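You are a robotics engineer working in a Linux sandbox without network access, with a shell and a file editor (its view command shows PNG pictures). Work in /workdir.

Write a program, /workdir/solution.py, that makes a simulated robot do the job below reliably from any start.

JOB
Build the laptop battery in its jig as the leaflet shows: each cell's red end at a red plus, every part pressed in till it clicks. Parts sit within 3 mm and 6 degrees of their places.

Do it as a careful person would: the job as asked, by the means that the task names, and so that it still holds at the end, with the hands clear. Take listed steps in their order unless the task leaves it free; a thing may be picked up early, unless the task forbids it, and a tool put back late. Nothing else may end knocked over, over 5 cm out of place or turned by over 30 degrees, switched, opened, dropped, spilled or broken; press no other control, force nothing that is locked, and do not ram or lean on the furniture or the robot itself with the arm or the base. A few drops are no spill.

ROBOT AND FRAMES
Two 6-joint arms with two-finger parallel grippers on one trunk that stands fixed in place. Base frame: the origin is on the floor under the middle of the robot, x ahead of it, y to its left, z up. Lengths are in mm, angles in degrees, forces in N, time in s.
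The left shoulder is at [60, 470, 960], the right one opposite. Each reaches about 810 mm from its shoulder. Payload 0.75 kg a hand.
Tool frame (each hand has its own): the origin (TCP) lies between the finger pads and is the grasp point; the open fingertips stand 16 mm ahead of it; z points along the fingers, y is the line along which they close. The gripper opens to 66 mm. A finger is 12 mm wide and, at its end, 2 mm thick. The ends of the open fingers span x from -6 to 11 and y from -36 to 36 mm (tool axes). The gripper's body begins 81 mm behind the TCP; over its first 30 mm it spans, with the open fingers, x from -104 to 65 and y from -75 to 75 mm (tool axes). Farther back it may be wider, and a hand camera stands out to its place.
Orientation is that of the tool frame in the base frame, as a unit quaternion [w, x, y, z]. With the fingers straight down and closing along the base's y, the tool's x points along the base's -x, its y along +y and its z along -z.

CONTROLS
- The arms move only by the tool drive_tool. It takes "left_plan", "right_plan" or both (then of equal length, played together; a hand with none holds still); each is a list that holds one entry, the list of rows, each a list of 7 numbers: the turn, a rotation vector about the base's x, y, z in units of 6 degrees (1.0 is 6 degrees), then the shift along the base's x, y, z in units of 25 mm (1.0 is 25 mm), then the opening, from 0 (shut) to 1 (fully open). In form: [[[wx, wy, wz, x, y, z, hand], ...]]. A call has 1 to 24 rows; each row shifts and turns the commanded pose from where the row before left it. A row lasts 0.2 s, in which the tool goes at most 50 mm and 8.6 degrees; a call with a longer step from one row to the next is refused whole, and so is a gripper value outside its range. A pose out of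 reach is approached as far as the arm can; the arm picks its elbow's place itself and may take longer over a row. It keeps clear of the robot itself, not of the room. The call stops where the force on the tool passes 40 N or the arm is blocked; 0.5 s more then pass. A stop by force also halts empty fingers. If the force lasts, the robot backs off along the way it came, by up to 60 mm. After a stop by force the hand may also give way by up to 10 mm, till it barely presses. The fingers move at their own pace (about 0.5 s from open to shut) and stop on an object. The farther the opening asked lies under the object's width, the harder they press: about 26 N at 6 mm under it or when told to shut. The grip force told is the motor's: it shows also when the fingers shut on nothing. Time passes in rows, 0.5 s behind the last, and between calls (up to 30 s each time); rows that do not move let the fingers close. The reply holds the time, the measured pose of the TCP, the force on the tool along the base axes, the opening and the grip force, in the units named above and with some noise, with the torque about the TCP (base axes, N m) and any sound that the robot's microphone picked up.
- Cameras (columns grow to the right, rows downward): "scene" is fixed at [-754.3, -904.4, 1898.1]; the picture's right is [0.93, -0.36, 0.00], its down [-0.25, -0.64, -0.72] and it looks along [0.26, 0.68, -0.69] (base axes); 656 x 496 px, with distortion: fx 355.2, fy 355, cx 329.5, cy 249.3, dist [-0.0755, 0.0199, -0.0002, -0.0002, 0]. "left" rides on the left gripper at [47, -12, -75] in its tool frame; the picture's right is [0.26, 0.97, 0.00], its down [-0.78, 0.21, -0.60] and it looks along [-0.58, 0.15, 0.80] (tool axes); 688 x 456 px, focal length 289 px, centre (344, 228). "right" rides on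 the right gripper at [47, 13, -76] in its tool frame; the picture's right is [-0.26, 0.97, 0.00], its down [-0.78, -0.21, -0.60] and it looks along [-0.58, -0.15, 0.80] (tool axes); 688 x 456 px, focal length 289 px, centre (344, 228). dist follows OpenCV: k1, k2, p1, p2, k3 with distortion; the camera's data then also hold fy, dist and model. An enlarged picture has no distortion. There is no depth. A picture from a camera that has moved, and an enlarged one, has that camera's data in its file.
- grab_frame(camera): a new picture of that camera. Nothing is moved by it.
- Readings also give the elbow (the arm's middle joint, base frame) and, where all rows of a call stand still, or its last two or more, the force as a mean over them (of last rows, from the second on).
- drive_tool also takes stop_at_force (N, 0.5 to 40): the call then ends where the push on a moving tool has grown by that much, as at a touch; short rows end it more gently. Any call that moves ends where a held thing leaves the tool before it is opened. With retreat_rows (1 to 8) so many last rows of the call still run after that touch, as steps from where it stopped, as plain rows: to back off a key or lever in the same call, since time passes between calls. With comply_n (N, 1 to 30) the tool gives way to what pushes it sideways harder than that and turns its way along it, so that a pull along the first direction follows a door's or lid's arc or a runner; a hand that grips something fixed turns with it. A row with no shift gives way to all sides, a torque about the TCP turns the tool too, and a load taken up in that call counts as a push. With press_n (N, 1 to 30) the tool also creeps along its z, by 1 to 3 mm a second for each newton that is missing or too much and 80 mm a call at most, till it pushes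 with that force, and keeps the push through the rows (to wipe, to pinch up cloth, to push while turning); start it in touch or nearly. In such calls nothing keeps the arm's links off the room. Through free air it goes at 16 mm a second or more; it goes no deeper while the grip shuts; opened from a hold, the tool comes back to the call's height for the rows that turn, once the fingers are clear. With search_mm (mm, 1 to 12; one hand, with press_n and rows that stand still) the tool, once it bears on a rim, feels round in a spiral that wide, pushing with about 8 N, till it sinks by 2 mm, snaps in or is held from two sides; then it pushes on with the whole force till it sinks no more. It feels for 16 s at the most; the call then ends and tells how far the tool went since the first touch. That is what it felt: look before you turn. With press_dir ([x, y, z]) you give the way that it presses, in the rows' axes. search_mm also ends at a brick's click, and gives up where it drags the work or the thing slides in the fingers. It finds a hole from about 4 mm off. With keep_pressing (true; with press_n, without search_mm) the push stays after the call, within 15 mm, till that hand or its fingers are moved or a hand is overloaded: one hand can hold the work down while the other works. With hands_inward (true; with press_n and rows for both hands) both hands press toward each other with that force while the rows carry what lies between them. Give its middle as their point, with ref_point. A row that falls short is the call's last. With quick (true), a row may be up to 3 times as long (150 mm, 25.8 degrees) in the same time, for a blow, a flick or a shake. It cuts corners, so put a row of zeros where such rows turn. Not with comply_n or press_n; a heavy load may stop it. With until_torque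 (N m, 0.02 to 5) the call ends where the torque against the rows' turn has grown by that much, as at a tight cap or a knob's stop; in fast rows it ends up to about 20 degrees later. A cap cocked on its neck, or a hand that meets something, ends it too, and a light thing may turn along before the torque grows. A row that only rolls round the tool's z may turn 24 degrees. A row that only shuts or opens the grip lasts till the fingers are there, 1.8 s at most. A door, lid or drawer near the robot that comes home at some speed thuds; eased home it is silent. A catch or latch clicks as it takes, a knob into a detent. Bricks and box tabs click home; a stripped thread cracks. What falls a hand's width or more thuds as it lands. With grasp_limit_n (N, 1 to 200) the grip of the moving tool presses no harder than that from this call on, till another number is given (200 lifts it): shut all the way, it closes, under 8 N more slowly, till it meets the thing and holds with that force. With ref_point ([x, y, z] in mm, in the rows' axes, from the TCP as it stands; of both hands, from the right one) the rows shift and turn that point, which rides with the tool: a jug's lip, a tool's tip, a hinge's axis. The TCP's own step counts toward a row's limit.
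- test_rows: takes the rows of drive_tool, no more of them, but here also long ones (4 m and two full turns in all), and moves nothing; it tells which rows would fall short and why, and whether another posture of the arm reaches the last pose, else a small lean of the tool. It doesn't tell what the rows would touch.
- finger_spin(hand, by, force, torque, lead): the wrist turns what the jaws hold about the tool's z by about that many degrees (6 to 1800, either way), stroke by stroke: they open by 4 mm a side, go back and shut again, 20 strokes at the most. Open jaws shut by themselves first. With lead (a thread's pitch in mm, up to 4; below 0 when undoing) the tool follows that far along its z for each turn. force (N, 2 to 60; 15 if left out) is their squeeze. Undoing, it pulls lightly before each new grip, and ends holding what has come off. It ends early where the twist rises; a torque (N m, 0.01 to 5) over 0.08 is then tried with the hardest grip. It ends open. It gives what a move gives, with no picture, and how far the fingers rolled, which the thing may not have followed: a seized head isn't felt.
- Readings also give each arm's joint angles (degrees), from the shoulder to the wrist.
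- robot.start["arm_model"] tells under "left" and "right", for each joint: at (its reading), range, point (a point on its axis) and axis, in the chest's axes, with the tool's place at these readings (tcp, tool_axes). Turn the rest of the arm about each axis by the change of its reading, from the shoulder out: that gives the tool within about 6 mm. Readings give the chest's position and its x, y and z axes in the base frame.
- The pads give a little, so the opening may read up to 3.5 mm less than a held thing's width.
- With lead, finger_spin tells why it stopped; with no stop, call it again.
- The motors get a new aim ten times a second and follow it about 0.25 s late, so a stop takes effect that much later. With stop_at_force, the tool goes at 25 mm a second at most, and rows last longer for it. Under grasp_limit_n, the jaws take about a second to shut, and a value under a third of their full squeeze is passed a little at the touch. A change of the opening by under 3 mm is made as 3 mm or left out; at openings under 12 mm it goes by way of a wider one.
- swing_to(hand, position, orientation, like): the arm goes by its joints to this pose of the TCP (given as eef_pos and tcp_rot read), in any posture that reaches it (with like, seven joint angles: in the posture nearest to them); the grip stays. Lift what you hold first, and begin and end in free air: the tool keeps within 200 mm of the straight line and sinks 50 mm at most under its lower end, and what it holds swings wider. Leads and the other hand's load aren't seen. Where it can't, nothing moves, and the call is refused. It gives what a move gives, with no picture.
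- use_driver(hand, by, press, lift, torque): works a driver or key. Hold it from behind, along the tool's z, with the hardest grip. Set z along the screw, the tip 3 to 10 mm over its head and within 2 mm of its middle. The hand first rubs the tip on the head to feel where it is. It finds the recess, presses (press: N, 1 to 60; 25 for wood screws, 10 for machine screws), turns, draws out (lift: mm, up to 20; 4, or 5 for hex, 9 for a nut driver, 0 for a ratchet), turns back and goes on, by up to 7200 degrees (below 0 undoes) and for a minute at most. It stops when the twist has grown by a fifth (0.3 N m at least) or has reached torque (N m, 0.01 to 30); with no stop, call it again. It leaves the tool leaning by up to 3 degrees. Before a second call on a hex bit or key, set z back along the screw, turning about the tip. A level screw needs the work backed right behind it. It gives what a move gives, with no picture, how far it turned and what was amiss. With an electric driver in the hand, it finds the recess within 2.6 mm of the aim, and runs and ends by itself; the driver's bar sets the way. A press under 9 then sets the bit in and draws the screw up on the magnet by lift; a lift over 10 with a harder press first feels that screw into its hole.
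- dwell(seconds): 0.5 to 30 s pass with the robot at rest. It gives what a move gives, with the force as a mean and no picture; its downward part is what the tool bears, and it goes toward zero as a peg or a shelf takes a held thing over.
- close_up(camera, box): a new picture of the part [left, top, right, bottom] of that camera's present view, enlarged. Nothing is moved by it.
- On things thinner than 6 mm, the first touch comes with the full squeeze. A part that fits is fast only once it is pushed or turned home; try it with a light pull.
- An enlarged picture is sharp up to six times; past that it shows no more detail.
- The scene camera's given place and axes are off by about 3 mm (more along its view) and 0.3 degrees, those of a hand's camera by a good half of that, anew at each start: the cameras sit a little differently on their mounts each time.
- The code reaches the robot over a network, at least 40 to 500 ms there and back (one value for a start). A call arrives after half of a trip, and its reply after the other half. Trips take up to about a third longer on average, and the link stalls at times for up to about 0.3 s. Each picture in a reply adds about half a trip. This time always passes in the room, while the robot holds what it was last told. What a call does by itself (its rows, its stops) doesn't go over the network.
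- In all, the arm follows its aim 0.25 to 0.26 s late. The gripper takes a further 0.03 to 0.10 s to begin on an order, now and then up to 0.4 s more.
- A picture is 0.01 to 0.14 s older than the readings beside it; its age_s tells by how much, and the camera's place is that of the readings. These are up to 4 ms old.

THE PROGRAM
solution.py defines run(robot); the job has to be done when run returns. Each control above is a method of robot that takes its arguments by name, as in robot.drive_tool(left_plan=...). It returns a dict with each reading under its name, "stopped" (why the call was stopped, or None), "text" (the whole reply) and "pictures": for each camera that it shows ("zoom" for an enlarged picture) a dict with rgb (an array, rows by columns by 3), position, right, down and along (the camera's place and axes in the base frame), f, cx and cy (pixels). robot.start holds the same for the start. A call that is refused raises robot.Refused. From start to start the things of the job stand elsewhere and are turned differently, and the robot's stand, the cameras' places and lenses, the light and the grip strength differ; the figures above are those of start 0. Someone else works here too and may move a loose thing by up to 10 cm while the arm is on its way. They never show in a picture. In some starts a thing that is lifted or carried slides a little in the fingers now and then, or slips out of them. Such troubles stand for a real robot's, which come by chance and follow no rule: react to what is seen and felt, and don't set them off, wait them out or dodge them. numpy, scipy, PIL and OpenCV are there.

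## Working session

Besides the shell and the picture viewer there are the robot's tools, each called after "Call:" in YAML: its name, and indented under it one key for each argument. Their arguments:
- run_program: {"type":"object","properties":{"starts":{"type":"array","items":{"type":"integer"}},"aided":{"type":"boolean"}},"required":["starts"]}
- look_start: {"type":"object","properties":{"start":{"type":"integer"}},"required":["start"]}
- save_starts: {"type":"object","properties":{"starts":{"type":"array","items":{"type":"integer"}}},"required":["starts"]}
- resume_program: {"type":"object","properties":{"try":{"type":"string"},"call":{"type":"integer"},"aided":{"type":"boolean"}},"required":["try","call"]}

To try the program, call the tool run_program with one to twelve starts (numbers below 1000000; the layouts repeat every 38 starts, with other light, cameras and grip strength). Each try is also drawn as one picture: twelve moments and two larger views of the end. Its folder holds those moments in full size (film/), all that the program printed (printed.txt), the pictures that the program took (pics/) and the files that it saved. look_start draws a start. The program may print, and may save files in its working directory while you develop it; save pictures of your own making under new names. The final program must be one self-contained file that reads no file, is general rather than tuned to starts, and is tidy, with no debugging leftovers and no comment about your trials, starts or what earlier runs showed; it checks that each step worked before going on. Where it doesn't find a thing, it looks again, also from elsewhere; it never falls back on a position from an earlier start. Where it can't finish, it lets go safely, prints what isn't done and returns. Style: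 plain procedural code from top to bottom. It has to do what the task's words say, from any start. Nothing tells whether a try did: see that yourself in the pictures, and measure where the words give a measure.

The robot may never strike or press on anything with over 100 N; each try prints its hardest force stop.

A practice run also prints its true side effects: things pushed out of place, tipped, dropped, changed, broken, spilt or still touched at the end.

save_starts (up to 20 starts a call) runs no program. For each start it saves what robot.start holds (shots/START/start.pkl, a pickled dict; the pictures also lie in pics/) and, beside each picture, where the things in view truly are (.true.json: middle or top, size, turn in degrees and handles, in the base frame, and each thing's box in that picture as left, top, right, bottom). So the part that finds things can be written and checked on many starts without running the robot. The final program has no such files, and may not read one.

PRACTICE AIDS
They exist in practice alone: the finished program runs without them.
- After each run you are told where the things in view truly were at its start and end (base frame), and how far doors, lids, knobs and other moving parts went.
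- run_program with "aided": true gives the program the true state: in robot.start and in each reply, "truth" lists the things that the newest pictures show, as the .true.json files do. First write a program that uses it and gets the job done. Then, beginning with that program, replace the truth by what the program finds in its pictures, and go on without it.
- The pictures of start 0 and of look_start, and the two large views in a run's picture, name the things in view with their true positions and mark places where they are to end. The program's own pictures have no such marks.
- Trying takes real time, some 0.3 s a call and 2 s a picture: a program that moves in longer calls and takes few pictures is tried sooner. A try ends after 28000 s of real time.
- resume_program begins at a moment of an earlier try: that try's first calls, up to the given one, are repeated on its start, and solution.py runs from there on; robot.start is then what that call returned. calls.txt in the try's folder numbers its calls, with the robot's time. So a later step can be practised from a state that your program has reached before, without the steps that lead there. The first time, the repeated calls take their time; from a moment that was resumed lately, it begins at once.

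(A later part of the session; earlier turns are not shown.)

```bash
cd /workdir && ls -la && cat src/a_geometry.py
```

```text
total 272
drwxr-xr-x  7 agent agent  4096 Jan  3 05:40 .
drwxr-xr-x 22 root  root   4096 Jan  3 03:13 ..
-rw-r--r--  1 agent agent  3298 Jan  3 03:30 ba0.py
-rw-r--r--  1 agent agent  2664 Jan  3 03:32 ba1.pkl
-rw-r--r--  1 agent agent  4712 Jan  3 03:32 ba1.py
-rw-r--r--  1 agent agent  2664 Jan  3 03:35 ba2.pkl
-rw-r--r--  1 agent agent   910 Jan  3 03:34 ba2.py
-rwxr-xr-x  1 agent agent    99 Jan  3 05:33 build.sh
-rw-r--r--  1 agent agent  1490 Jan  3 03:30 cams0.pkl
-rw-r--r--  1 agent agent  1133 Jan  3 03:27 dev.py
-rw-r--r--  1 agent agent  1883 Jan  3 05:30 fing.py
-rw-r--r--  1 agent agent 93072 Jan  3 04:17 fric.pkl
-rw-r--r--  1 agent agent 11389 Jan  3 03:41 geo.py
-rw-r--r--  1 agent agent  1281 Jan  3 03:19 kin.py
-rw-r--r--  1 agent agent  3203 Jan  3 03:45 mdl.py
-rw-r--r--  1 agent agent   848 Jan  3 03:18 mont.py
drwxr-xr-x  2 agent agent  4096 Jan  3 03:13 pics
-rw-r--r--  1 agent agent  1124 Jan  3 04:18 plot.py
drwxr-xr-x 19 agent agent  4096 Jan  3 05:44 runs
drwxr-xr-x 22 agent agent  4096 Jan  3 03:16 shots
-rw-r--r--  1 agent agent 15001 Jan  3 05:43 solution.py
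drwxr-xr-x  2 agent agent  4096 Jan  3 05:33 src
drwxr-xr-x  3 agent agent  4096 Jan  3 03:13 start0
-rw-r--r--  1 agent agent   413 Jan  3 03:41 t1.py
-rw-r--r--  1 agent agent   645 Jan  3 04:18 t10.py
-rw-r--r--  1 agent agent   407 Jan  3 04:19 t11.py
-rw-r--r--  1 agent agent   520 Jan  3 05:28 t12.py
-rw-r--r--  1 agent agent   901 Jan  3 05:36 t13.py
-rw-r--r--  1 agent agent  1670 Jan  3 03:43 t2.py
-rw-r--r--  1 agent agent   700 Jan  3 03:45 t3.py
-rw-r--r--  1 agent agent  2096 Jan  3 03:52 t4.py
-rw-r--r--  1 agent agent  2174 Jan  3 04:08 t5.py
-rw-r--r--  1 agent agent   468 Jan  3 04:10 t6.py
-rw-r--r--  1 agent agent  1694 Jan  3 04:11 t7.py
-rw-r--r--  1 agent agent   903 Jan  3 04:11 t8.py
-rw-r--r--  1 agent agent   511 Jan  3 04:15 t9.py
-rw-r--r--  1 agent agent  2178 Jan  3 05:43 x1.py
-rw-r--r--  1 agent agent  1449 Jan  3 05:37 x2.py
-rw-r--r--  1 agent agent  1099 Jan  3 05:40 x3.py
import cv2
import numpy as np
from scipy.spatial.transform import Rotation

UP = np.array([0.0, 0.0, 1.0])


# ---------------------------------------------------------------- poses

def turn(v):
    return Rotation.from_rotvec(v).as_matrix()


def turn_of(R):
    return Rotation.from_matrix(R).as_rotvec()


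def euler(axes, degrees):
    return Rotation.from_euler(axes, degrees, degrees=True).as_matrix()


def frame(R=np.eye(3), p=(0, 0, 0)):
    T = np.zeros(np.broadcast_shapes(np.shape(R)[:-2], np.shape(p)[:-1]) + (4, 4))
    T[..., :3, :3], T[..., :3, 3], T[..., 3, 3] = R, p, 1
    return T


def inv(T):
    return np.linalg.inv(T)


def apply(T, X):
    """The points X moved by the pose T, or by each of several poses."""
    X = np.asarray(X, float)
    return X @ np.swapaxes(T[..., :3, :3], -1, -2) + (T[..., None, :3, 3] if X.ndim > 1 else T[..., :3, 3])


def pose_of(d):
    """The pose given by six numbers: a rotation vector and a shift."""
    return frame(turn(d[..., :3]), d[..., 3:])


def numbers_of(T):
    return np.concatenate([turn_of(T[..., :3, :3]), T[..., :3, 3]], -1)


def shifted(T, by):
    return frame(p=by) @ T


def gap(A, B):
    """How far two poses lie apart, in mm and in degrees."""
    d = numbers_of(inv(A) @ B)
    return np.linalg.norm(d[..., 3:], axis=-1), np.degrees(np.linalg.norm(d[..., :3], axis=-1))


def between(A, B, shares):
    d = np.outer(shares, numbers_of(inv(A) @ B))
    return A @ pose_of(d)


def unit(v):
    return v / np.maximum(np.linalg.norm(v, axis=-1, keepdims=True), 1e-9)


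def doubt(degrees, mm):
    """The covariance of a pose that may be off by about so much about and along each axis."""
    return np.diag(np.r_[np.radians(np.broadcast_to(degrees, 3)), np.broadcast_to(mm, 3)] ** 2)


# ---------------------------------------------------------------- solids

def loft(a, b, drawn=True):
    """A convex solid between two rings of points: its bounding planes and its edges with their two faces."""
    a, b = np.array(a, float), np.array(b, float)
    a2, b2 = np.roll(a, -1, 0), np.roll(b, -1, 0)
    middle = (a.mean(0) + b.mean(0)) / 2
    normals = unit(np.vstack([np.cross(b2 - a, b - a2), np.cross(a, a2).sum(0), np.cross(b, b2).sum(0)]))
    on = np.vstack([(a + b + a2 + b2) / 4, a.mean(0), b.mean(0)])
    normals *= np.sign(((on - middle) * normals).sum(1))[:, None]
    side, caps = normals[:-2], [np.tile(n, (len(a), 1)) for n in normals[-2:]]
    edges = np.vstack([np.stack([a, a2, side, caps[0]], 1), np.stack([b, b2, side, caps[1]], 1),
                       np.stack([a, b, side, np.roll(side, 1, 0)], 1)])
    return {"planes": np.c_[normals, (normals * on).sum(1)], "edges": edges if drawn else edges[:0],
            "corners": np.vstack([a, b])}


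def ring(outline, axis, level):
    return np.insert(np.array(outline, float), axis, level, axis=1)


def prism(outline, axis, low, high, drawn=True):
    return loft(ring(outline, axis, low), ring(outline, axis, high), drawn)


def rectangle(x, y):
    return [(x[0], y[0]), (x[1], y[0]), (x[1], y[1]), (x[0], y[1])]


def circle(r, n=20, centre=(0, 0)):
    t = np.arange(n) * 2 * np.pi / n
    return np.c_[np.cos(t), np.sin(t)] * r + centre


def box(x, y, z, drawn=True):
    return prism(rectangle(x, y), 2, *z, drawn)


def decal(outline, axis, level, facing=1):
    """A flat printed shape: edges that hide nothing."""
    a = ring(outline, axis, level)
    n = np.tile(np.eye(3)[axis] * facing, (len(a), 1))
    return {"planes": None, "edges": np.stack([a, np.roll(a, -1, 0), n, n], 1), "corners": a}


def moved(solids, T):
    out = []
    for s in solids:
        e = s["edges"] @ T[:3, :3].T
        e[:, :2] += T[:3, 3]
        planes = s["planes"]
        if planes is not None:
            n = planes[:, :3] @ T[:3, :3].T
            planes = np.c_[n, planes[:, 3] + n @ T[:3, 3]]
        out.append({"planes": planes, "edges": e, "corners": apply(T, s["corners"])})
    return out


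def hidden(X, eye, solids, grow=-0.05):
    """Which of the points X are hidden from the eye by the solids."""
    out = np.zeros(len(X), bool)
    d = X - eye
    for s in solids:
        if s["planes"] is None:
            continue
        n = s["planes"][:, :3]
        room = s["planes"][:, 3] + grow - n @ eye
        speed = d @ n.T
        t = room / np.where(np.abs(speed) < 1e-9, 1e-9, speed)
        enter = np.where(speed < 0, t, 0).max(1)
        leave = np.where(speed >= 0, t, 1).min(1)
        out |= np.maximum(enter, 0) < np.minimum(leave, 1)
    return out


def clearance(X, solids, most=12.0):
    """For each point about how far it lies outside the solids; below zero if inside one."""
    flat = X.reshape(-1, 3)
    out = np.full(len(flat), most)
    low, high = flat.min(0), flat.max(0)
    for s in solids:
        a, b = s["corners"].min(0) - most, s["corners"].max(0) + most
        if s["planes"] is None or (a > high).any() or (b < low).any():
            continue
        near = np.flatnonzero((flat[:, 2] < b[2]) & (flat[:, 1] > a[1]) & (flat[:, 1] < b[1])
                              & (flat[:, 0] > a[0]) & (flat[:, 0] < b[0]))
        out[near] = np.minimum(out[near], (flat[near] @ s["planes"][:, :3].T - s["planes"][:, 3]).max(1))
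    return out.reshape(X.shape[:-1])
```

```bash
cd /workdir && cat src/b_arm.py && cat x1.py && cat build.sh
```

```text
# ---------------------------------------------------------------- arms
# All work is done in the jig's frame: origin on the board under the middle of the shell, x toward the
# connector's pocket, z up. Each arm learns from its pictures where its readings put it in that frame.

GIVE = np.array([0.3, 0.16, 0.15, 0.55, 0.55, 0.55])      # degrees a joint yields for each N m
STICK = np.array([0.27, 0.68, 0.33, 0.13, 0.05, 0.3])     # degrees a joint stays behind its aim
WEIGHT = np.array([6.3, 3.8, 1.0])                        # N m of upper arm, forearm and hand when level
JOINT_ERROR = np.array([1.5, 0.8, 1.0, 2.8, 1.8, 3.2])    # degrees a joint may truly be off its reading
DRIFT = doubt(0.1, 0.3)                                   # what those errors leave unexplained
WIDEST = 66.0


def new_arm(start, hand):
    model = start["arm_model"][hand]
    points = np.array(model["point"] + [model["tcp"]])[[1, 3, 5, 7]] + start["chest position"]
    spans = np.diff(points, axis=0)
    lengths = np.linalg.norm(spans, axis=1)
    mirror = model["axis"][0][2]
    heading = np.radians(model["at"][0] * mirror)
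    slant = np.degrees(np.arctan2(spans[0] @ (np.cos(heading), np.sin(heading), 0), spans[0, 2]))
    limits = np.delete(np.array(model["range"]), 2, axis=0)
    low, high = limits[:, 0] + 8, limits[:, 1] - 8
    low[2:5], high[3] = (24, -135, 14), 135
    errors = np.zeros((18, 18))
    errors[:6, :6], errors[6:12, 6:12], errors[12:, 12:] = doubt(0.6, 6), np.diag(JOINT_ERROR ** 2), DRIFT
    arm = {"hand": hand, "shoulder": points[0], "lengths": lengths, "bend": slant - model["at"][1],
           "signs": np.array([mirror, 1, 1, mirror, 1, mirror]), "low": low, "high": high,
           "play": np.zeros(6), "opening": WIDEST, "base": np.eye(4),
           "errors": np.zeros(18), "doubt": errors, "holds": None}
    take_readings(arm, start)
    arm["seen_at"] = arm["q"]
    return arm


def link_axes(arm, q):
    """The directions of upper arm, forearm and tool, and the tool's rotation, for joint angles in degrees."""
    upper = euler("ZY", np.stack([q[..., 0], q[..., 1] + arm["bend"]], -1))
    fore = euler("ZY", np.stack([q[..., 0], q[..., 1] + q[..., 2]], -1))
    tool = fore @ euler("ZYZ", q[..., 3:])
    return np.stack([upper[..., 2], fore[..., 2], tool[..., 2]], -2), tool


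def forward(arm, q):
    axes, R = link_axes(arm, q)
    return frame(R, arm["shoulder"] + arm["lengths"] @ axes)


def backward(arm, T):
    """The joint angles for tool poses; a pose that is too far away gives a straight elbow."""
    upper, fore, tool = arm["lengths"]
    x, y, z = np.moveaxis(T[..., :3, 3] - tool * T[..., :3, 2] - arm["shoulder"], -1, 0)
    fold = np.arccos(np.clip((x * x + y * y + z * z - upper ** 2 - fore ** 2) / (2 * upper * fore), -1, 1))
    slant = np.arctan2(np.hypot(x, y), z) - np.arctan2(fore * np.sin(fold), upper + fore * np.cos(fold))
    heading = np.arctan2(y, x)
    W = np.swapaxes(euler("ZY", np.degrees(np.stack([heading, slant + fold], -1))), -1, -2) @ T[..., :3, :3]
    q = np.stack([heading, slant, fold, np.arctan2(W[..., 1, 2], W[..., 0, 2]),
                  np.arccos(np.clip(W[..., 2, 2], -1, 1)), np.arctan2(W[..., 2, 1], -W[..., 2, 0])], -1)
    return np.degrees(q) + np.array([0, -1, 1, 0, 0, 0]) * arm["bend"]


def jacobian(arm, q):
    """Turn (rad) and shift (mm) of the tool along the base's axes for a degree of each joint."""
    T, moves = forward(arm, q), forward(arm, q + 0.01 * np.eye(6))
    return np.c_[turn_of(moves[:, :3, :3] @ T[:3, :3].T), moves[:, :3, 3] - T[:3, 3]].T / 0.01


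def sag(arm, q):
    """How far each joint hangs from its aim under the arm's weight."""
    energy = link_axes(arm, q + np.vstack([np.zeros(6), 0.01 * np.eye(6)]))[0][..., 2] @ WEIGHT
    return -GIVE * np.degrees(energy[1:] - energy[0]) / 0.01


def take_readings(arm, reply):
    """Note the opening and the joint angles, sharpened by the more finely given pose of the tool."""
    hand = arm["hand"]
    q = np.delete(np.array(reply[hand + "_joint angles"]), 2) * arm["signs"]
    read = frame(Rotation.from_quat(np.roll(reply[hand + "_tcp_rot"], -1)).as_matrix(), reply[hand + "_eef_pos"])
    T = forward(arm, q)
    miss = np.r_[turn_of(read[:3, :3] @ T[:3, :3].T), read[:3, 3] - T[:3, 3]]
    weights = np.r_[[1200] * 3, [12] * 3]
    J = jacobian(arm, q) * weights[:, None]
    arm["q"] = q + np.linalg.solve(J.T @ J + 600 * np.eye(6), J.T @ (miss * weights))
    arm["width"], arm["grip"] = reply[hand + "_width"], reply[hand + "_grip_force"]
    arm["force"] = np.array(reply.get(hand + "_mean force", reply[hand + "_contact_force"]))


def tool_pose(arm, q=None, errors=None):
    """Where the tool truly is in the jig's frame."""
    q = arm["q"] if q is None else q
    e = arm["errors"] if errors is None else errors
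    return pose_of(e[..., :6]) @ arm["base"] @ forward(arm, q + e[..., 6:12]) @ pose_of(e[..., 12:])


def joints_for(arm, T):
    """The readings at which the tool truly stands at T."""
    e = arm["errors"]
    return backward(arm, inv(pose_of(e[:6]) @ arm["base"]) @ T @ inv(pose_of(e[12:]))) - e[6:12]


def strain(arm, q):
    """How awkward postures are: nothing well within the joints' ranges, infinite outside them."""
    room = np.minimum(q - arm["low"], arm["high"] - q)
    return np.where((room > 0).all(-1), (np.clip(1 - room / 22, 0, 1) ** 2).sum(-1), np.inf)


def drive(robot, arm, aims, **options):
    """Lead the motors' aims through these joint angles and wait for the arm to come to rest."""
    poses = forward(arm, np.array(aims))
    steps = np.c_[np.degrees(turn_of(poses[1:, :3, :3] @ np.swapaxes(poses[:-1, :3, :3], 1, 2))),
                  np.diff(poses[:, :3, 3], axis=0)]
    rows = []
    for step in steps:
        pieces = 1 + int(max(np.linalg.norm(step[:3]) / 8.4, np.linalg.norm(step[3:]) / 48))
        rows += [step / pieces / (6, 6, 6, 25, 25, 25)] * pieces
    rows = [[*map(float, row), arm["opening"] / WIDEST] for row in rows + [np.zeros(6)] * 3]
    sounds = ""
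    for first in range(0, len(rows), 24):
        reply = robot.drive_tool(**{arm["hand"] + "_plan": [rows[first:first + 24]]}, **options)
        sounds += reply["text"]
        if reply["stopped"]:
            break
    for each in (arm, arm["other"]):
        take_readings(each, reply)
    return {"stopped": reply["stopped"], "click": "click" in sounds, "text": sounds}


def follow(robot, arm, path, **options):
    """Take the joints along a path, aiming ahead of them by their sag and their friction."""
    before, play = arm["q"], arm["play"]
    aims = [before - sag(arm, before) + play]
    for q, step in zip(path, np.diff([before, *path], axis=0)):
        play = np.clip(play + STICK * step / 0.05, -STICK, STICK)
        aims.append(q - sag(arm, q) + play)
    outcome = drive(robot, arm, aims, **options)
    slack = np.clip(aims[-1] + sag(arm, arm["q"]) - arm["q"], -STICK, STICK)
    dragged = (np.abs(arm["q"] - before) > 0.06) & (np.abs(play) > 0.99 * STICK)
    arm["play"] = np.where(dragged, play, slack)
    if outcome["stopped"]:
        arm["play"] = sag(arm, arm["q"])
    return outcome


def line(arm, start, goal, mm=30.0):
    """The joint path that takes the tool straight from one pose to another, so many mm a row."""
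    far, turned = gap(start, goal)
    rows = 1 + int(max(far / mm, turned * 4 / mm))
    return joints_for(arm, between(start, goal, np.arange(1, rows + 1) / rows))


def move(robot, arm, goal, mm=20.0, **options):
    return follow(robot, arm, line(arm, tool_pose(arm), goal, mm), **options)
import time,pickle
def swing(robot,arm,q,ways=None,trim=0):
    arm['play']=STICK*ways if ways is not None else np.clip(arm['play']+STICK*(q-arm['q'])/.05,-STICK,STICK)
    aim=q-sag(arm,q)+arm['play']+trim
    T=forward(arm,aim); o=np.roll(Rotation.from_matrix(T[:3,:3]).as_quat(),1)
    r=robot.swing_to(hand=arm['hand'],position=T[:3,3].tolist(),orientation=o.tolist(),like=np.insert(aim*arm['signs'],2,0).tolist())
    take_readings(arm,r); return r
def run(robot):
    s=robot.start; A={h:new_arm(s,h) for h in('left','right')}
    A['left']['other'],A['right']['other']=A['right'],A['left']
    rng=np.random.default_rng(1); log=[]
    np.set_printoptions(suppress=True,precision=2,linewidth=200,floatmode='fixed')
    for h,sg in (('right',-1),('left',1)):
        arm=A[h]; n=0
        while n<7:
            R=euler('ZXZ',[0,sg*-rng.uniform(0,35),90*rng.choice([-1,0,1])])@euler('Y',180)
            T=frame(R,[rng.uniform(350,520),sg*rng.uniform(0,200),830])
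            q=joints_for(arm,T)
            if not strain(arm,q)<.5 or abs(q[5])>150: continue
            n+=1
            t0=swing(robot,arm,joints_for(arm,shifted(T,[0,0,40])))['time_s']
            def show(tag,T):
                P=tool_pose(arm); e=np.r_[np.degrees(turn_of(P[:3,:3]@T[:3,:3].T)),P[:3,3]-T[:3,3]]
                log.append((h,tag,e,arm['q'].copy(),joints_for(arm,T),arm['play'].copy(),arm['force'].copy()))
            show('far',shifted(T,[0,0,40]))
            d=q-joints_for(arm,shifted(T,[0,0,10])); ways=np.where(d<0,-1,1); via=q-ways*np.maximum(np.abs(d),[.3,.3,.5,.6,.5,.8]); trim=0
            for i in range(4):
                swing(robot,arm,via,-ways,trim if i else 0); 
                swing(robot,arm,q,ways,trim); show('try%d'%i,T)
                if i<3: trim=trim+(q-arm['q'])*(1 if i==0 else .6)
            for dz in (-4,-8):
                T2=shifted(T,[0,0,dz]); r=swing(robot,arm,joints_for(arm,T2),ways,trim); show(str(dz),T2)
            print(h,q,trim*ways,r['time_s']-t0)
            swing(robot,arm,joints_for(arm,shifted(T,[0,0,60])))
        swing(robot,arm,joints_for(arm,frame(euler('Y',180),[300,sg*420,950])))
    pickle.dump(log,open('log.pkl','wb'))
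#!/bin/bash
cat "$@" > solution.py && python -c "import ast;ast.parse(open('solution.py').read())"
```

```bash
cd /workdir && cat geo.py && cat mdl.py
```

```text
import cv2
import numpy as np
from scipy.spatial.transform import Rotation


def turn(v):
    return cv2.Rodrigues(np.asarray(v, float))[0]


def turn_of(R):
    return Rotation.from_matrix(R).as_rotvec()


def frame(R=np.eye(3), p=(0, 0, 0)):
    T = np.eye(4)
    T[:3, :3], T[:3, 3] = R, p
    return T


def inv(T):
    return frame(T[:3, :3].T, -T[:3, :3].T @ T[:3, 3])


def apply(T, X):
    return np.asarray(X, float) @ T[:3, :3].T + T[:3, 3]


def unit(v):
    return v / np.maximum(np.linalg.norm(v, axis=-1, keepdims=True), 1e-9)


def loft(a, b, drawn=True):
    """A convex solid between two rings of points: its bounding planes and its edges with their two faces."""
    a, b = np.array(a, float), np.array(b, float)
    a2, b2 = np.roll(a, -1, 0), np.roll(b, -1, 0)
    middle = (a.mean(0) + b.mean(0)) / 2
    normals = unit(np.vstack([np.cross(b2 - a, b - a2), np.cross(a, a2).sum(0), np.cross(b, b2).sum(0)]))
    on = np.vstack([a, a[0], b[0]])
    normals *= np.sign(((on - middle) * normals).sum(1))[:, None]
    side, caps = normals[:-2], [np.tile(n, (len(a), 1)) for n in normals[-2:]]
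    edges = np.vstack([np.stack([a, a2, side, caps[0]], 1), np.stack([b, b2, side, caps[1]], 1),
                       np.stack([a, b, side, np.roll(side, 1, 0)], 1)])
    return {"planes": np.c_[normals, (normals * on).sum(1)], "edges": edges if drawn else edges[:0],
            "corners": np.vstack([a, b])}


def prism(outline, axis, low, high, drawn=True):
    rings = [np.insert(np.array(outline, float), axis, level, axis=1) for level in (low, high)]
    return loft(*rings, drawn)


def box(x, y, z, drawn=True):
    return prism([(x[0], y[0]), (x[1], y[0]), (x[1], y[1]), (x[0], y[1])], 2, *z, drawn)


def circle(r, n=20, centre=(0, 0)):
    t = np.arange(n) * 2 * np.pi / n
    return np.c_[np.cos(t), np.sin(t)] * r + centre


def decal(outline, axis, level, facing=1):
    """A flat printed shape: edges that hide nothing."""
    a = np.insert(np.array(outline, float), axis, level, axis=1)
    n = np.tile(np.eye(3)[axis] * facing, (len(a), 1))
    return {"planes": None, "edges": np.stack([a, np.roll(a, -1, 0), n, n], 1), "corners": a}


def rectangle(x, y):
    return [(x[0], y[0]), (x[1], y[0]), (x[1], y[1]), (x[0], y[1])]


def moved(solids, T):
    out = []
    for s in solids:
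        e = s["edges"] @ T[:3, :3].T
        e[:, :2] += T[:3, 3]
        planes = s["planes"]
        if planes is not None:
            n = planes[:, :3] @ T[:3, :3].T
            planes = np.c_[n, planes[:, 3] + n @ T[:3, 3]]
        out.append({"planes": planes, "edges": e, "corners": apply(T, s["corners"])})
    return out


def hidden(X, eye, solids, grow=-0.05):
    """Which of the points X are hidden from the eye by the solids."""
    out = np.zeros(len(X), bool)
    d = X - eye
    for s in solids:
        if s["planes"] is None:
            continue
        n = s["planes"][:, :3]
        room = s["planes"][:, 3] + grow - n @ eye
        speed = d @ n.T
        t = room / np.where(np.abs(speed) < 1e-9, 1e-9, speed)
        enter = np.where(speed < 0, t, 0).max(1)
        leave = np.where(speed >= 0, t, 1).min(1)
        out |= np.maximum(enter, 0) < np.minimum(leave, 1)
    return out


def project(view, X):
    d = apply(inv(view["T"]), X)
    return view["c"] + view["f"] * d[..., :2] / np.maximum(d[..., 2:], 1e-3)


def rays(view, uv):
    uv = (np.asarray(uv, float) - view["c"]) / view["f"]
    return np.concatenate([uv, np.ones(uv.shape[:-1] + (1,))], -1) @ view["T"][:3, :3].T


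def on_level(view, uv, z):
    d, eye = rays(view, uv), view["T"][:3, 3]
    return eye + d * ((z - eye[2]) / np.minimum(d[..., 2], -1e-3))[..., None]


def edge_points(solids, view, covers=(), step=7.0):
    """Points along the edges of the solids that the view shows, with their directions."""
    e = np.vstack([s["edges"] for s in solids])
    eye = view["T"][:3, 3]
    to_eye = unit(eye - e[:, :2].mean(1))
    f1, f2 = (e[:, 2] * to_eye).sum(1), (e[:, 3] * to_eye).sum(1)
    bend = (e[:, 2] * e[:, 3]).sum(1)
    smooth = (bend > 0.9) & (bend < 0.99999)
    keep = np.where(smooth, f1 * f2 < 0, np.maximum(f1, f2) > 0.03)
    index = np.flatnonzero(keep)
    length = np.linalg.norm(e[index, 1] - e[index, 0], axis=1)
    along = unit(e[index, 1] - e[index, 0])
    foot = e[index, 0] + along * np.clip(((eye - e[index, 0]) * along).sum(1), 0, length)[:, None]
    count = np.maximum(np.round(length * view["f"] / np.linalg.norm(foot - eye, axis=1) / step), 1).astype(int)
    which = np.repeat(index, count)
    part = (np.arange(count.sum()) - np.repeat(np.cumsum(count) - count, count) + 0.5) / np.repeat(count, count)
    X = e[which, 0] + (e[which, 1] - e[which, 0]) * part[:, None]
    uv = project(view, X)
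    h, w = view["rgb"].shape[:2]
    ok = (uv > 3).all(1) & (uv < (w - 4, h - 4)).all(1) & ((X - eye) @ view["T"][:3, 2] > 20)
    ok[ok] = ~hidden(X[ok], eye, solids)
    ok[ok] = ~hidden(X[ok], eye, covers, 0.3)
    return X[ok], unit(e[which[ok], 1] - e[which[ok], 0]), which[ok], part[ok]


def edge_normals(view, X, along):
    uv = project(view, X)
    t = unit(project(view, X + 0.1 * along) - uv)
    return uv, np.c_[-t[:, 1], t[:, 0]]


def tone(view):
    kept = view.setdefault("kept", {})
    if "tone" not in kept:
        kept["tone"] = cv2.GaussianBlur(np.sqrt(view["rgb"].astype(np.float32) + 8), (0, 0), 0.6)
    return kept["tone"]


def edge_distances(view):
    """For six directions, each pixel's distance from the nearest edge that runs that way."""
    smooth = cv2.GaussianBlur(tone(view), (0, 0), 0.6)
    if "distances" not in view["kept"]:
        gx, gy = cv2.Sobel(smooth, -1, 1, 0), cv2.Sobel(smooth, -1, 0, 1)
        channel = (gx ** 2 + gy ** 2).argmax(2)[..., None]
        gx, gy = (np.take_along_axis(g, channel, 2)[..., 0] * 25 for g in (gx, gy))
        edges = cv2.Canny(gx.astype(np.int16), gy.astype(np.int16), 30, 55, L2gradient=True) > 0
        angle = np.arctan2(gy, gx)
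        masks = [edges & (np.abs(np.sin(angle - k * np.pi / 6)) < 0.42) for k in range(6)]
        view["kept"]["distances"] = np.stack([cv2.distanceTransform((~m).astype(np.uint8), cv2.DIST_L2, 3)
                                              for m in masks])
    return view["kept"]["distances"]


def edge_candidates(view, uv, normal, reach, most=4):
    """For each point the offsets along its normal of the strongest colour steps, and how strong they are."""
    offsets = np.arange(-reach - 2, reach + 3)
    tangent = np.c_[normal[:, 1], -normal[:, 0]]
    profile = 0
    for aside in (-2, -1, 0, 1, 2):
        at = ((uv + aside * tangent)[:, None] + normal[:, None] * offsets[:, None]).astype(np.float32)
        profile = profile + cv2.remap(tone(view), at, None, cv2.INTER_LINEAR, borderMode=cv2.BORDER_REPLICATE) / 5
    g = np.linalg.norm(profile[:, 2:] - profile[:, :-2], axis=2)
    before, here, after = g[:, :-2], g[:, 1:-1], g[:, 2:]
    peak = np.where((here >= before) & (here > after), here, 0)
    best = np.argsort(-peak, 1)[:, :most]
    fine = 0.5 * (before - after) / np.minimum(before - 2 * here + after, -1e-6)
    strength = np.take_along_axis(peak, best, 1) ** 2
    return best - reach + np.clip(np.take_along_axis(fine, best, 1), -0.5, 0.5), strength / (strength + 1.0)


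def nudged(T, about, d):
    """The pose T, turned and shifted by the six numbers d in the frame `about`."""
    return about @ frame(turn(d[:3]), d[3:]) @ inv(about) @ T


def scatter_search(solids, views, about, spread, tries):
    """Of many poses drawn round the present one, the few whose edges lie best on the pictures' edges."""
    rng = np.random.default_rng(0)
    sets = []
    for view in views:
        X, along = edge_points(solids, view, view["covers"])[:2]
        pick = rng.permutation(len(X))[:300]
        if len(pick) > 8:
            normal = edge_normals(view, X[pick], along[pick])[1]
            way = np.round(np.arctan2(normal[:, 1], normal[:, 0]) * 6 / np.pi).astype(int) % 6
            sets.append((view, apply(inv(about), X[pick]), way, edge_distances(view)))
    parents = np.zeros((1, 6))
    if not sets:
        return parents

    def pixels(view, X, d):
        C = inv(view["T"]) @ about
        R = (C[:3, :3] @ Rotation.from_rotvec(d[:, :3]).as_matrix()).astype(np.float32)
        P = X.astype(np.float32) @ R.transpose(0, 2, 1) + apply(C, d[:, 3:])[:, None].astype(np.float32)
        return P[..., :2] * (np.float32(view["f"]) / np.maximum(P[..., 2:], 1)) + view["c"].astype(np.float32)

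    sways = [np.linalg.norm(pixels(v, X, np.diag(spread)) - pixels(v, X, parents), axis=0).mean() for v, X, _, _ in sets]
    for share in (1.0, 0.4, 0.18, 0.08):
        d = parents[rng.integers(len(parents), size=tries)] + rng.normal(size=(tries, 6)) * spread * share
        d[:len(parents)] = parents
        score = -0.004 * ((d / spread) ** 2).sum(1)
        for (view, X, way, distance), sway in zip(sets, sways):
            uv = np.round(pixels(view, X, d)).astype(np.int32)
            h, w = distance.shape[1:]
            inside = (uv >= 0).all(2) & (uv[..., 0] < w) & (uv[..., 1] < h)
            gap = distance[way, uv[..., 1].clip(0, h - 1), uv[..., 0].clip(0, w - 1)]
            width = max(1.2, 0.3 * share * sway)
            score += np.where(inside, 1 / (1 + (gap / width) ** 2), 0.2).mean(1) / len(sets)
        parents = d[np.argsort(-score)[:max(3, int(40 * share))]]
    return parents


def fit(solids, views, T, about, degrees, mm, tries=1000):
    """Fit a model's pose T to the pictures. It may be off by about so many degrees and mm in the frame `about`.

    Returns the pose, the share of the model's visible edges that were found, how many points of them
    were looked at, and the covariance of the six numbers."""
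    spread = np.r_[np.radians(np.broadcast_to(degrees, 3)), np.broadcast_to(mm, 3)]
    d = scatter_search(moved(solids, T), views, about, spread, tries)[0] if tries else np.zeros(6)
    share, seen, A = 0.0, 0, np.diag(spread ** -2)
    for reach, widths in ((7, (3, 2.5, 2)), (5, (2, 1.5, 1.2)), (3, (1.2, 1, 0.9, 0.9))):
        placed, rows = moved(solids, nudged(T, about, d)), []
        for view in views:
            X, along = edge_points(placed, view, view["covers"], 5.0)[:2]
            if len(X):
                uv, normal = edge_normals(view, X, along)
                G = np.stack([((project(view, X + 0.01 * e) - uv) * normal).sum(1) / 0.01 for e in about[:3, :3].T], 1)
                rows.append((np.c_[np.cross(apply(inv(about), X) - d[3:], G), G],
                             *edge_candidates(view, uv, normal, reach)))
        if not rows:
            break
        J, offset, strength = (np.vstack(part) for part in zip(*rows))
        step = np.zeros(6)
        for width in widths:
            weight = strength * np.exp(-0.5 * ((offset - (J @ step)[:, None]) / width) ** 2)
            weight /= weight.sum(1, keepdims=True) + 0.1
            A = 0.15 * (J.T * weight.sum(1)) @ J + np.diag(spread ** -2)
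            step = np.linalg.solve(A, 0.15 * J.T @ (weight * offset).sum(1) - d / spread ** 2)
        d = np.r_[turn_of(turn(step[:3]) @ turn(d[:3])), d[3:] + step[3:]]
        close = np.abs(offset - (J @ step)[:, None]) < 1.2
        share, seen = float(((strength * close).max(1) > 0.15).mean()), len(J)
    return {"T": nudged(T, about, d), "share": share, "seen": seen, "cov": np.linalg.inv(A), "d": d}
from geo import *
def wall(x,y,top):
    return loft(np.c_[rectangle(x,y),[top-1]*4],np.c_[rectangle((x[0]+1,x[1]-1),(y[0]+1,y[1]-1)),[top]*4])
def shell():
    S=[box((-400,400),(-400,400),(-30,-8),False),box((-28,28),(-117,117),(-1,3),False)]
    a,b=5.9,1.6
    for y in (-71,0,71):
        for x in (-15.5,6.5):
            S.append(decal(np.array([(a,b),(b,b),(b,a),(-b,a),(-b,b),(-a,b),(-a,-b),(-b,-b),(-b,-a),(b,-a),(b,-b),(a,-b)])+(x,y-22),2,3))
            S.append(decal(rectangle((x-b,x+b),(y+22-a,y+22+a)),2,3))
    for y in ((-104.8,-37.9),(-33.1,33.1),(37.9,104.8)):
        S.append(prism([(-28,0),(-25,0),(-25,11),(-26,12),(-28,12)],1,*y))
        for x in (-6,16):
            S.append(prism([(x,3),(x+3,3),(x+3,11),(x+2,12),(x+1,12),(x,11)],1,*y))
    S.append(prism([(28,0),(25,0),(25,11),(26,12),(28,12)],1,-104.8,104.8))
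    S.append(prism([(46,0),(42.8,0),(42.8,8),(44,9),(46,9)],1,-15.9,15.9))
    S.append(box((28,31),(-15.9,15.9),(0,8)))
    for s in (-1,1):
        S.append(box((-28,28),(s*104.8,s*117),(0,12)))
        S.append(box((19,25),(s*60.4,s*64),(3,11)))
        S.append(prism([(s*19,0),(s*15.9,0),(s*15.9,8),(s*17,9),(s*19,9)],0,28,46))
        S.append(prism(circle(2.7,16,(0,s*111)),2,12,17))
        for t in (-1,1):
            S.append(box((t*10,t*37),(s*118.5,s*127),(0,8)))
            S.append(box((t*29.6,t*37),(s*95,s*117.5),(0,8)))
    return S
def fingers(w):
    S=[]
    for s in (-1,1):
        ring=lambda x0,x1,y1,z:[(x0,s*(w/2-1),z),(x1,s*(w/2-1),z),(x1,s*(w/2+y1),z),(x0,s*(w/2+y1),z)]
        S.append(loft(ring(-7,12.5,4,16),ring(-14,26,19,-42),False))
        S.append(loft(ring(-14,31,26,-42),ring(-14,31,26,-66),False))
    return S
Q0=dict(cx=8.6,cw=2.7,cy=24,cl=4,ch=3,X0=-50,X1=0,X2=50,Y0=180,Y1=270,
  px=-40,py0=-175,py1=-225,pl=15,pg=2.5,pw=8.5,ph=8,hx=45,hy=-210,hl=40,hg=3,hw=10,hh=6,bx0=-105,bx1=195,by=320)
def extras(P):
    p=type('o',(),P); S=[box((p.bx0,p.bx1),(-p.by,p.by),(-8,0))]
    for x in (p.X0,p.X1,p.X2):
        for y in (p.Y0,p.Y1):
            for s in (-1,1):
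                for t in (-1,1):
                    S.append(box((x+s*p.cx-p.cw,x+s*p.cx+p.cw),(y+t*p.cy-p.cl,y+t*p.cy+p.cl),(0,p.ch)))
    for s in (-1,1):
        for y in (p.py0,p.py1): S.append(box((p.px-p.pl,p.px+p.pl),(y+s*p.pg,y+s*p.pw),(0,p.ph)))
        S.append(box((p.hx+s*p.hg,p.hx+s*p.hw),(p.hy-p.hl,p.hy+p.hl),(0,p.hh)))
    return S
def view(p,O=np.zeros(3)):
    U,_,V=np.linalg.svd(np.array([p['right'],p['down'],p['along']]).T)
    return dict(rgb=p['rgb'],f=p['f'],c=np.array([p['cx'],p['cy']]),T=frame(U@V,p['position']-O),covers=[])
def overlay(v,S,covers=(),step=2.5,scale=1,col=(255,255,0),im=None):
    if im is None: im=cv2.resize(v['rgb'],None,fx=scale,fy=scale,interpolation=cv2.INTER_CUBIC)
    X=edge_points(S,v,covers,step)[0]
    for u in (project(v,X)+.5)*scale-.5: im[int(round(u[1])),int(round(u[0]))]=col
    return im
def sheet(ims,cols,f='/tmp/m.png'):
    h=max(i.shape[0] for i in ims);w=max(i.shape[1] for i in ims)
    out=np.zeros((h*((len(ims)+cols-1)//cols),w*cols,3),np.uint8)
    for k,i in enumerate(ims): out[k//cols*h:k//cols*h+i.shape[0],k%cols*w:k%cols*w+i.shape[1]]=i
    cv2.imwrite(f,out[:,:,::-1])
```

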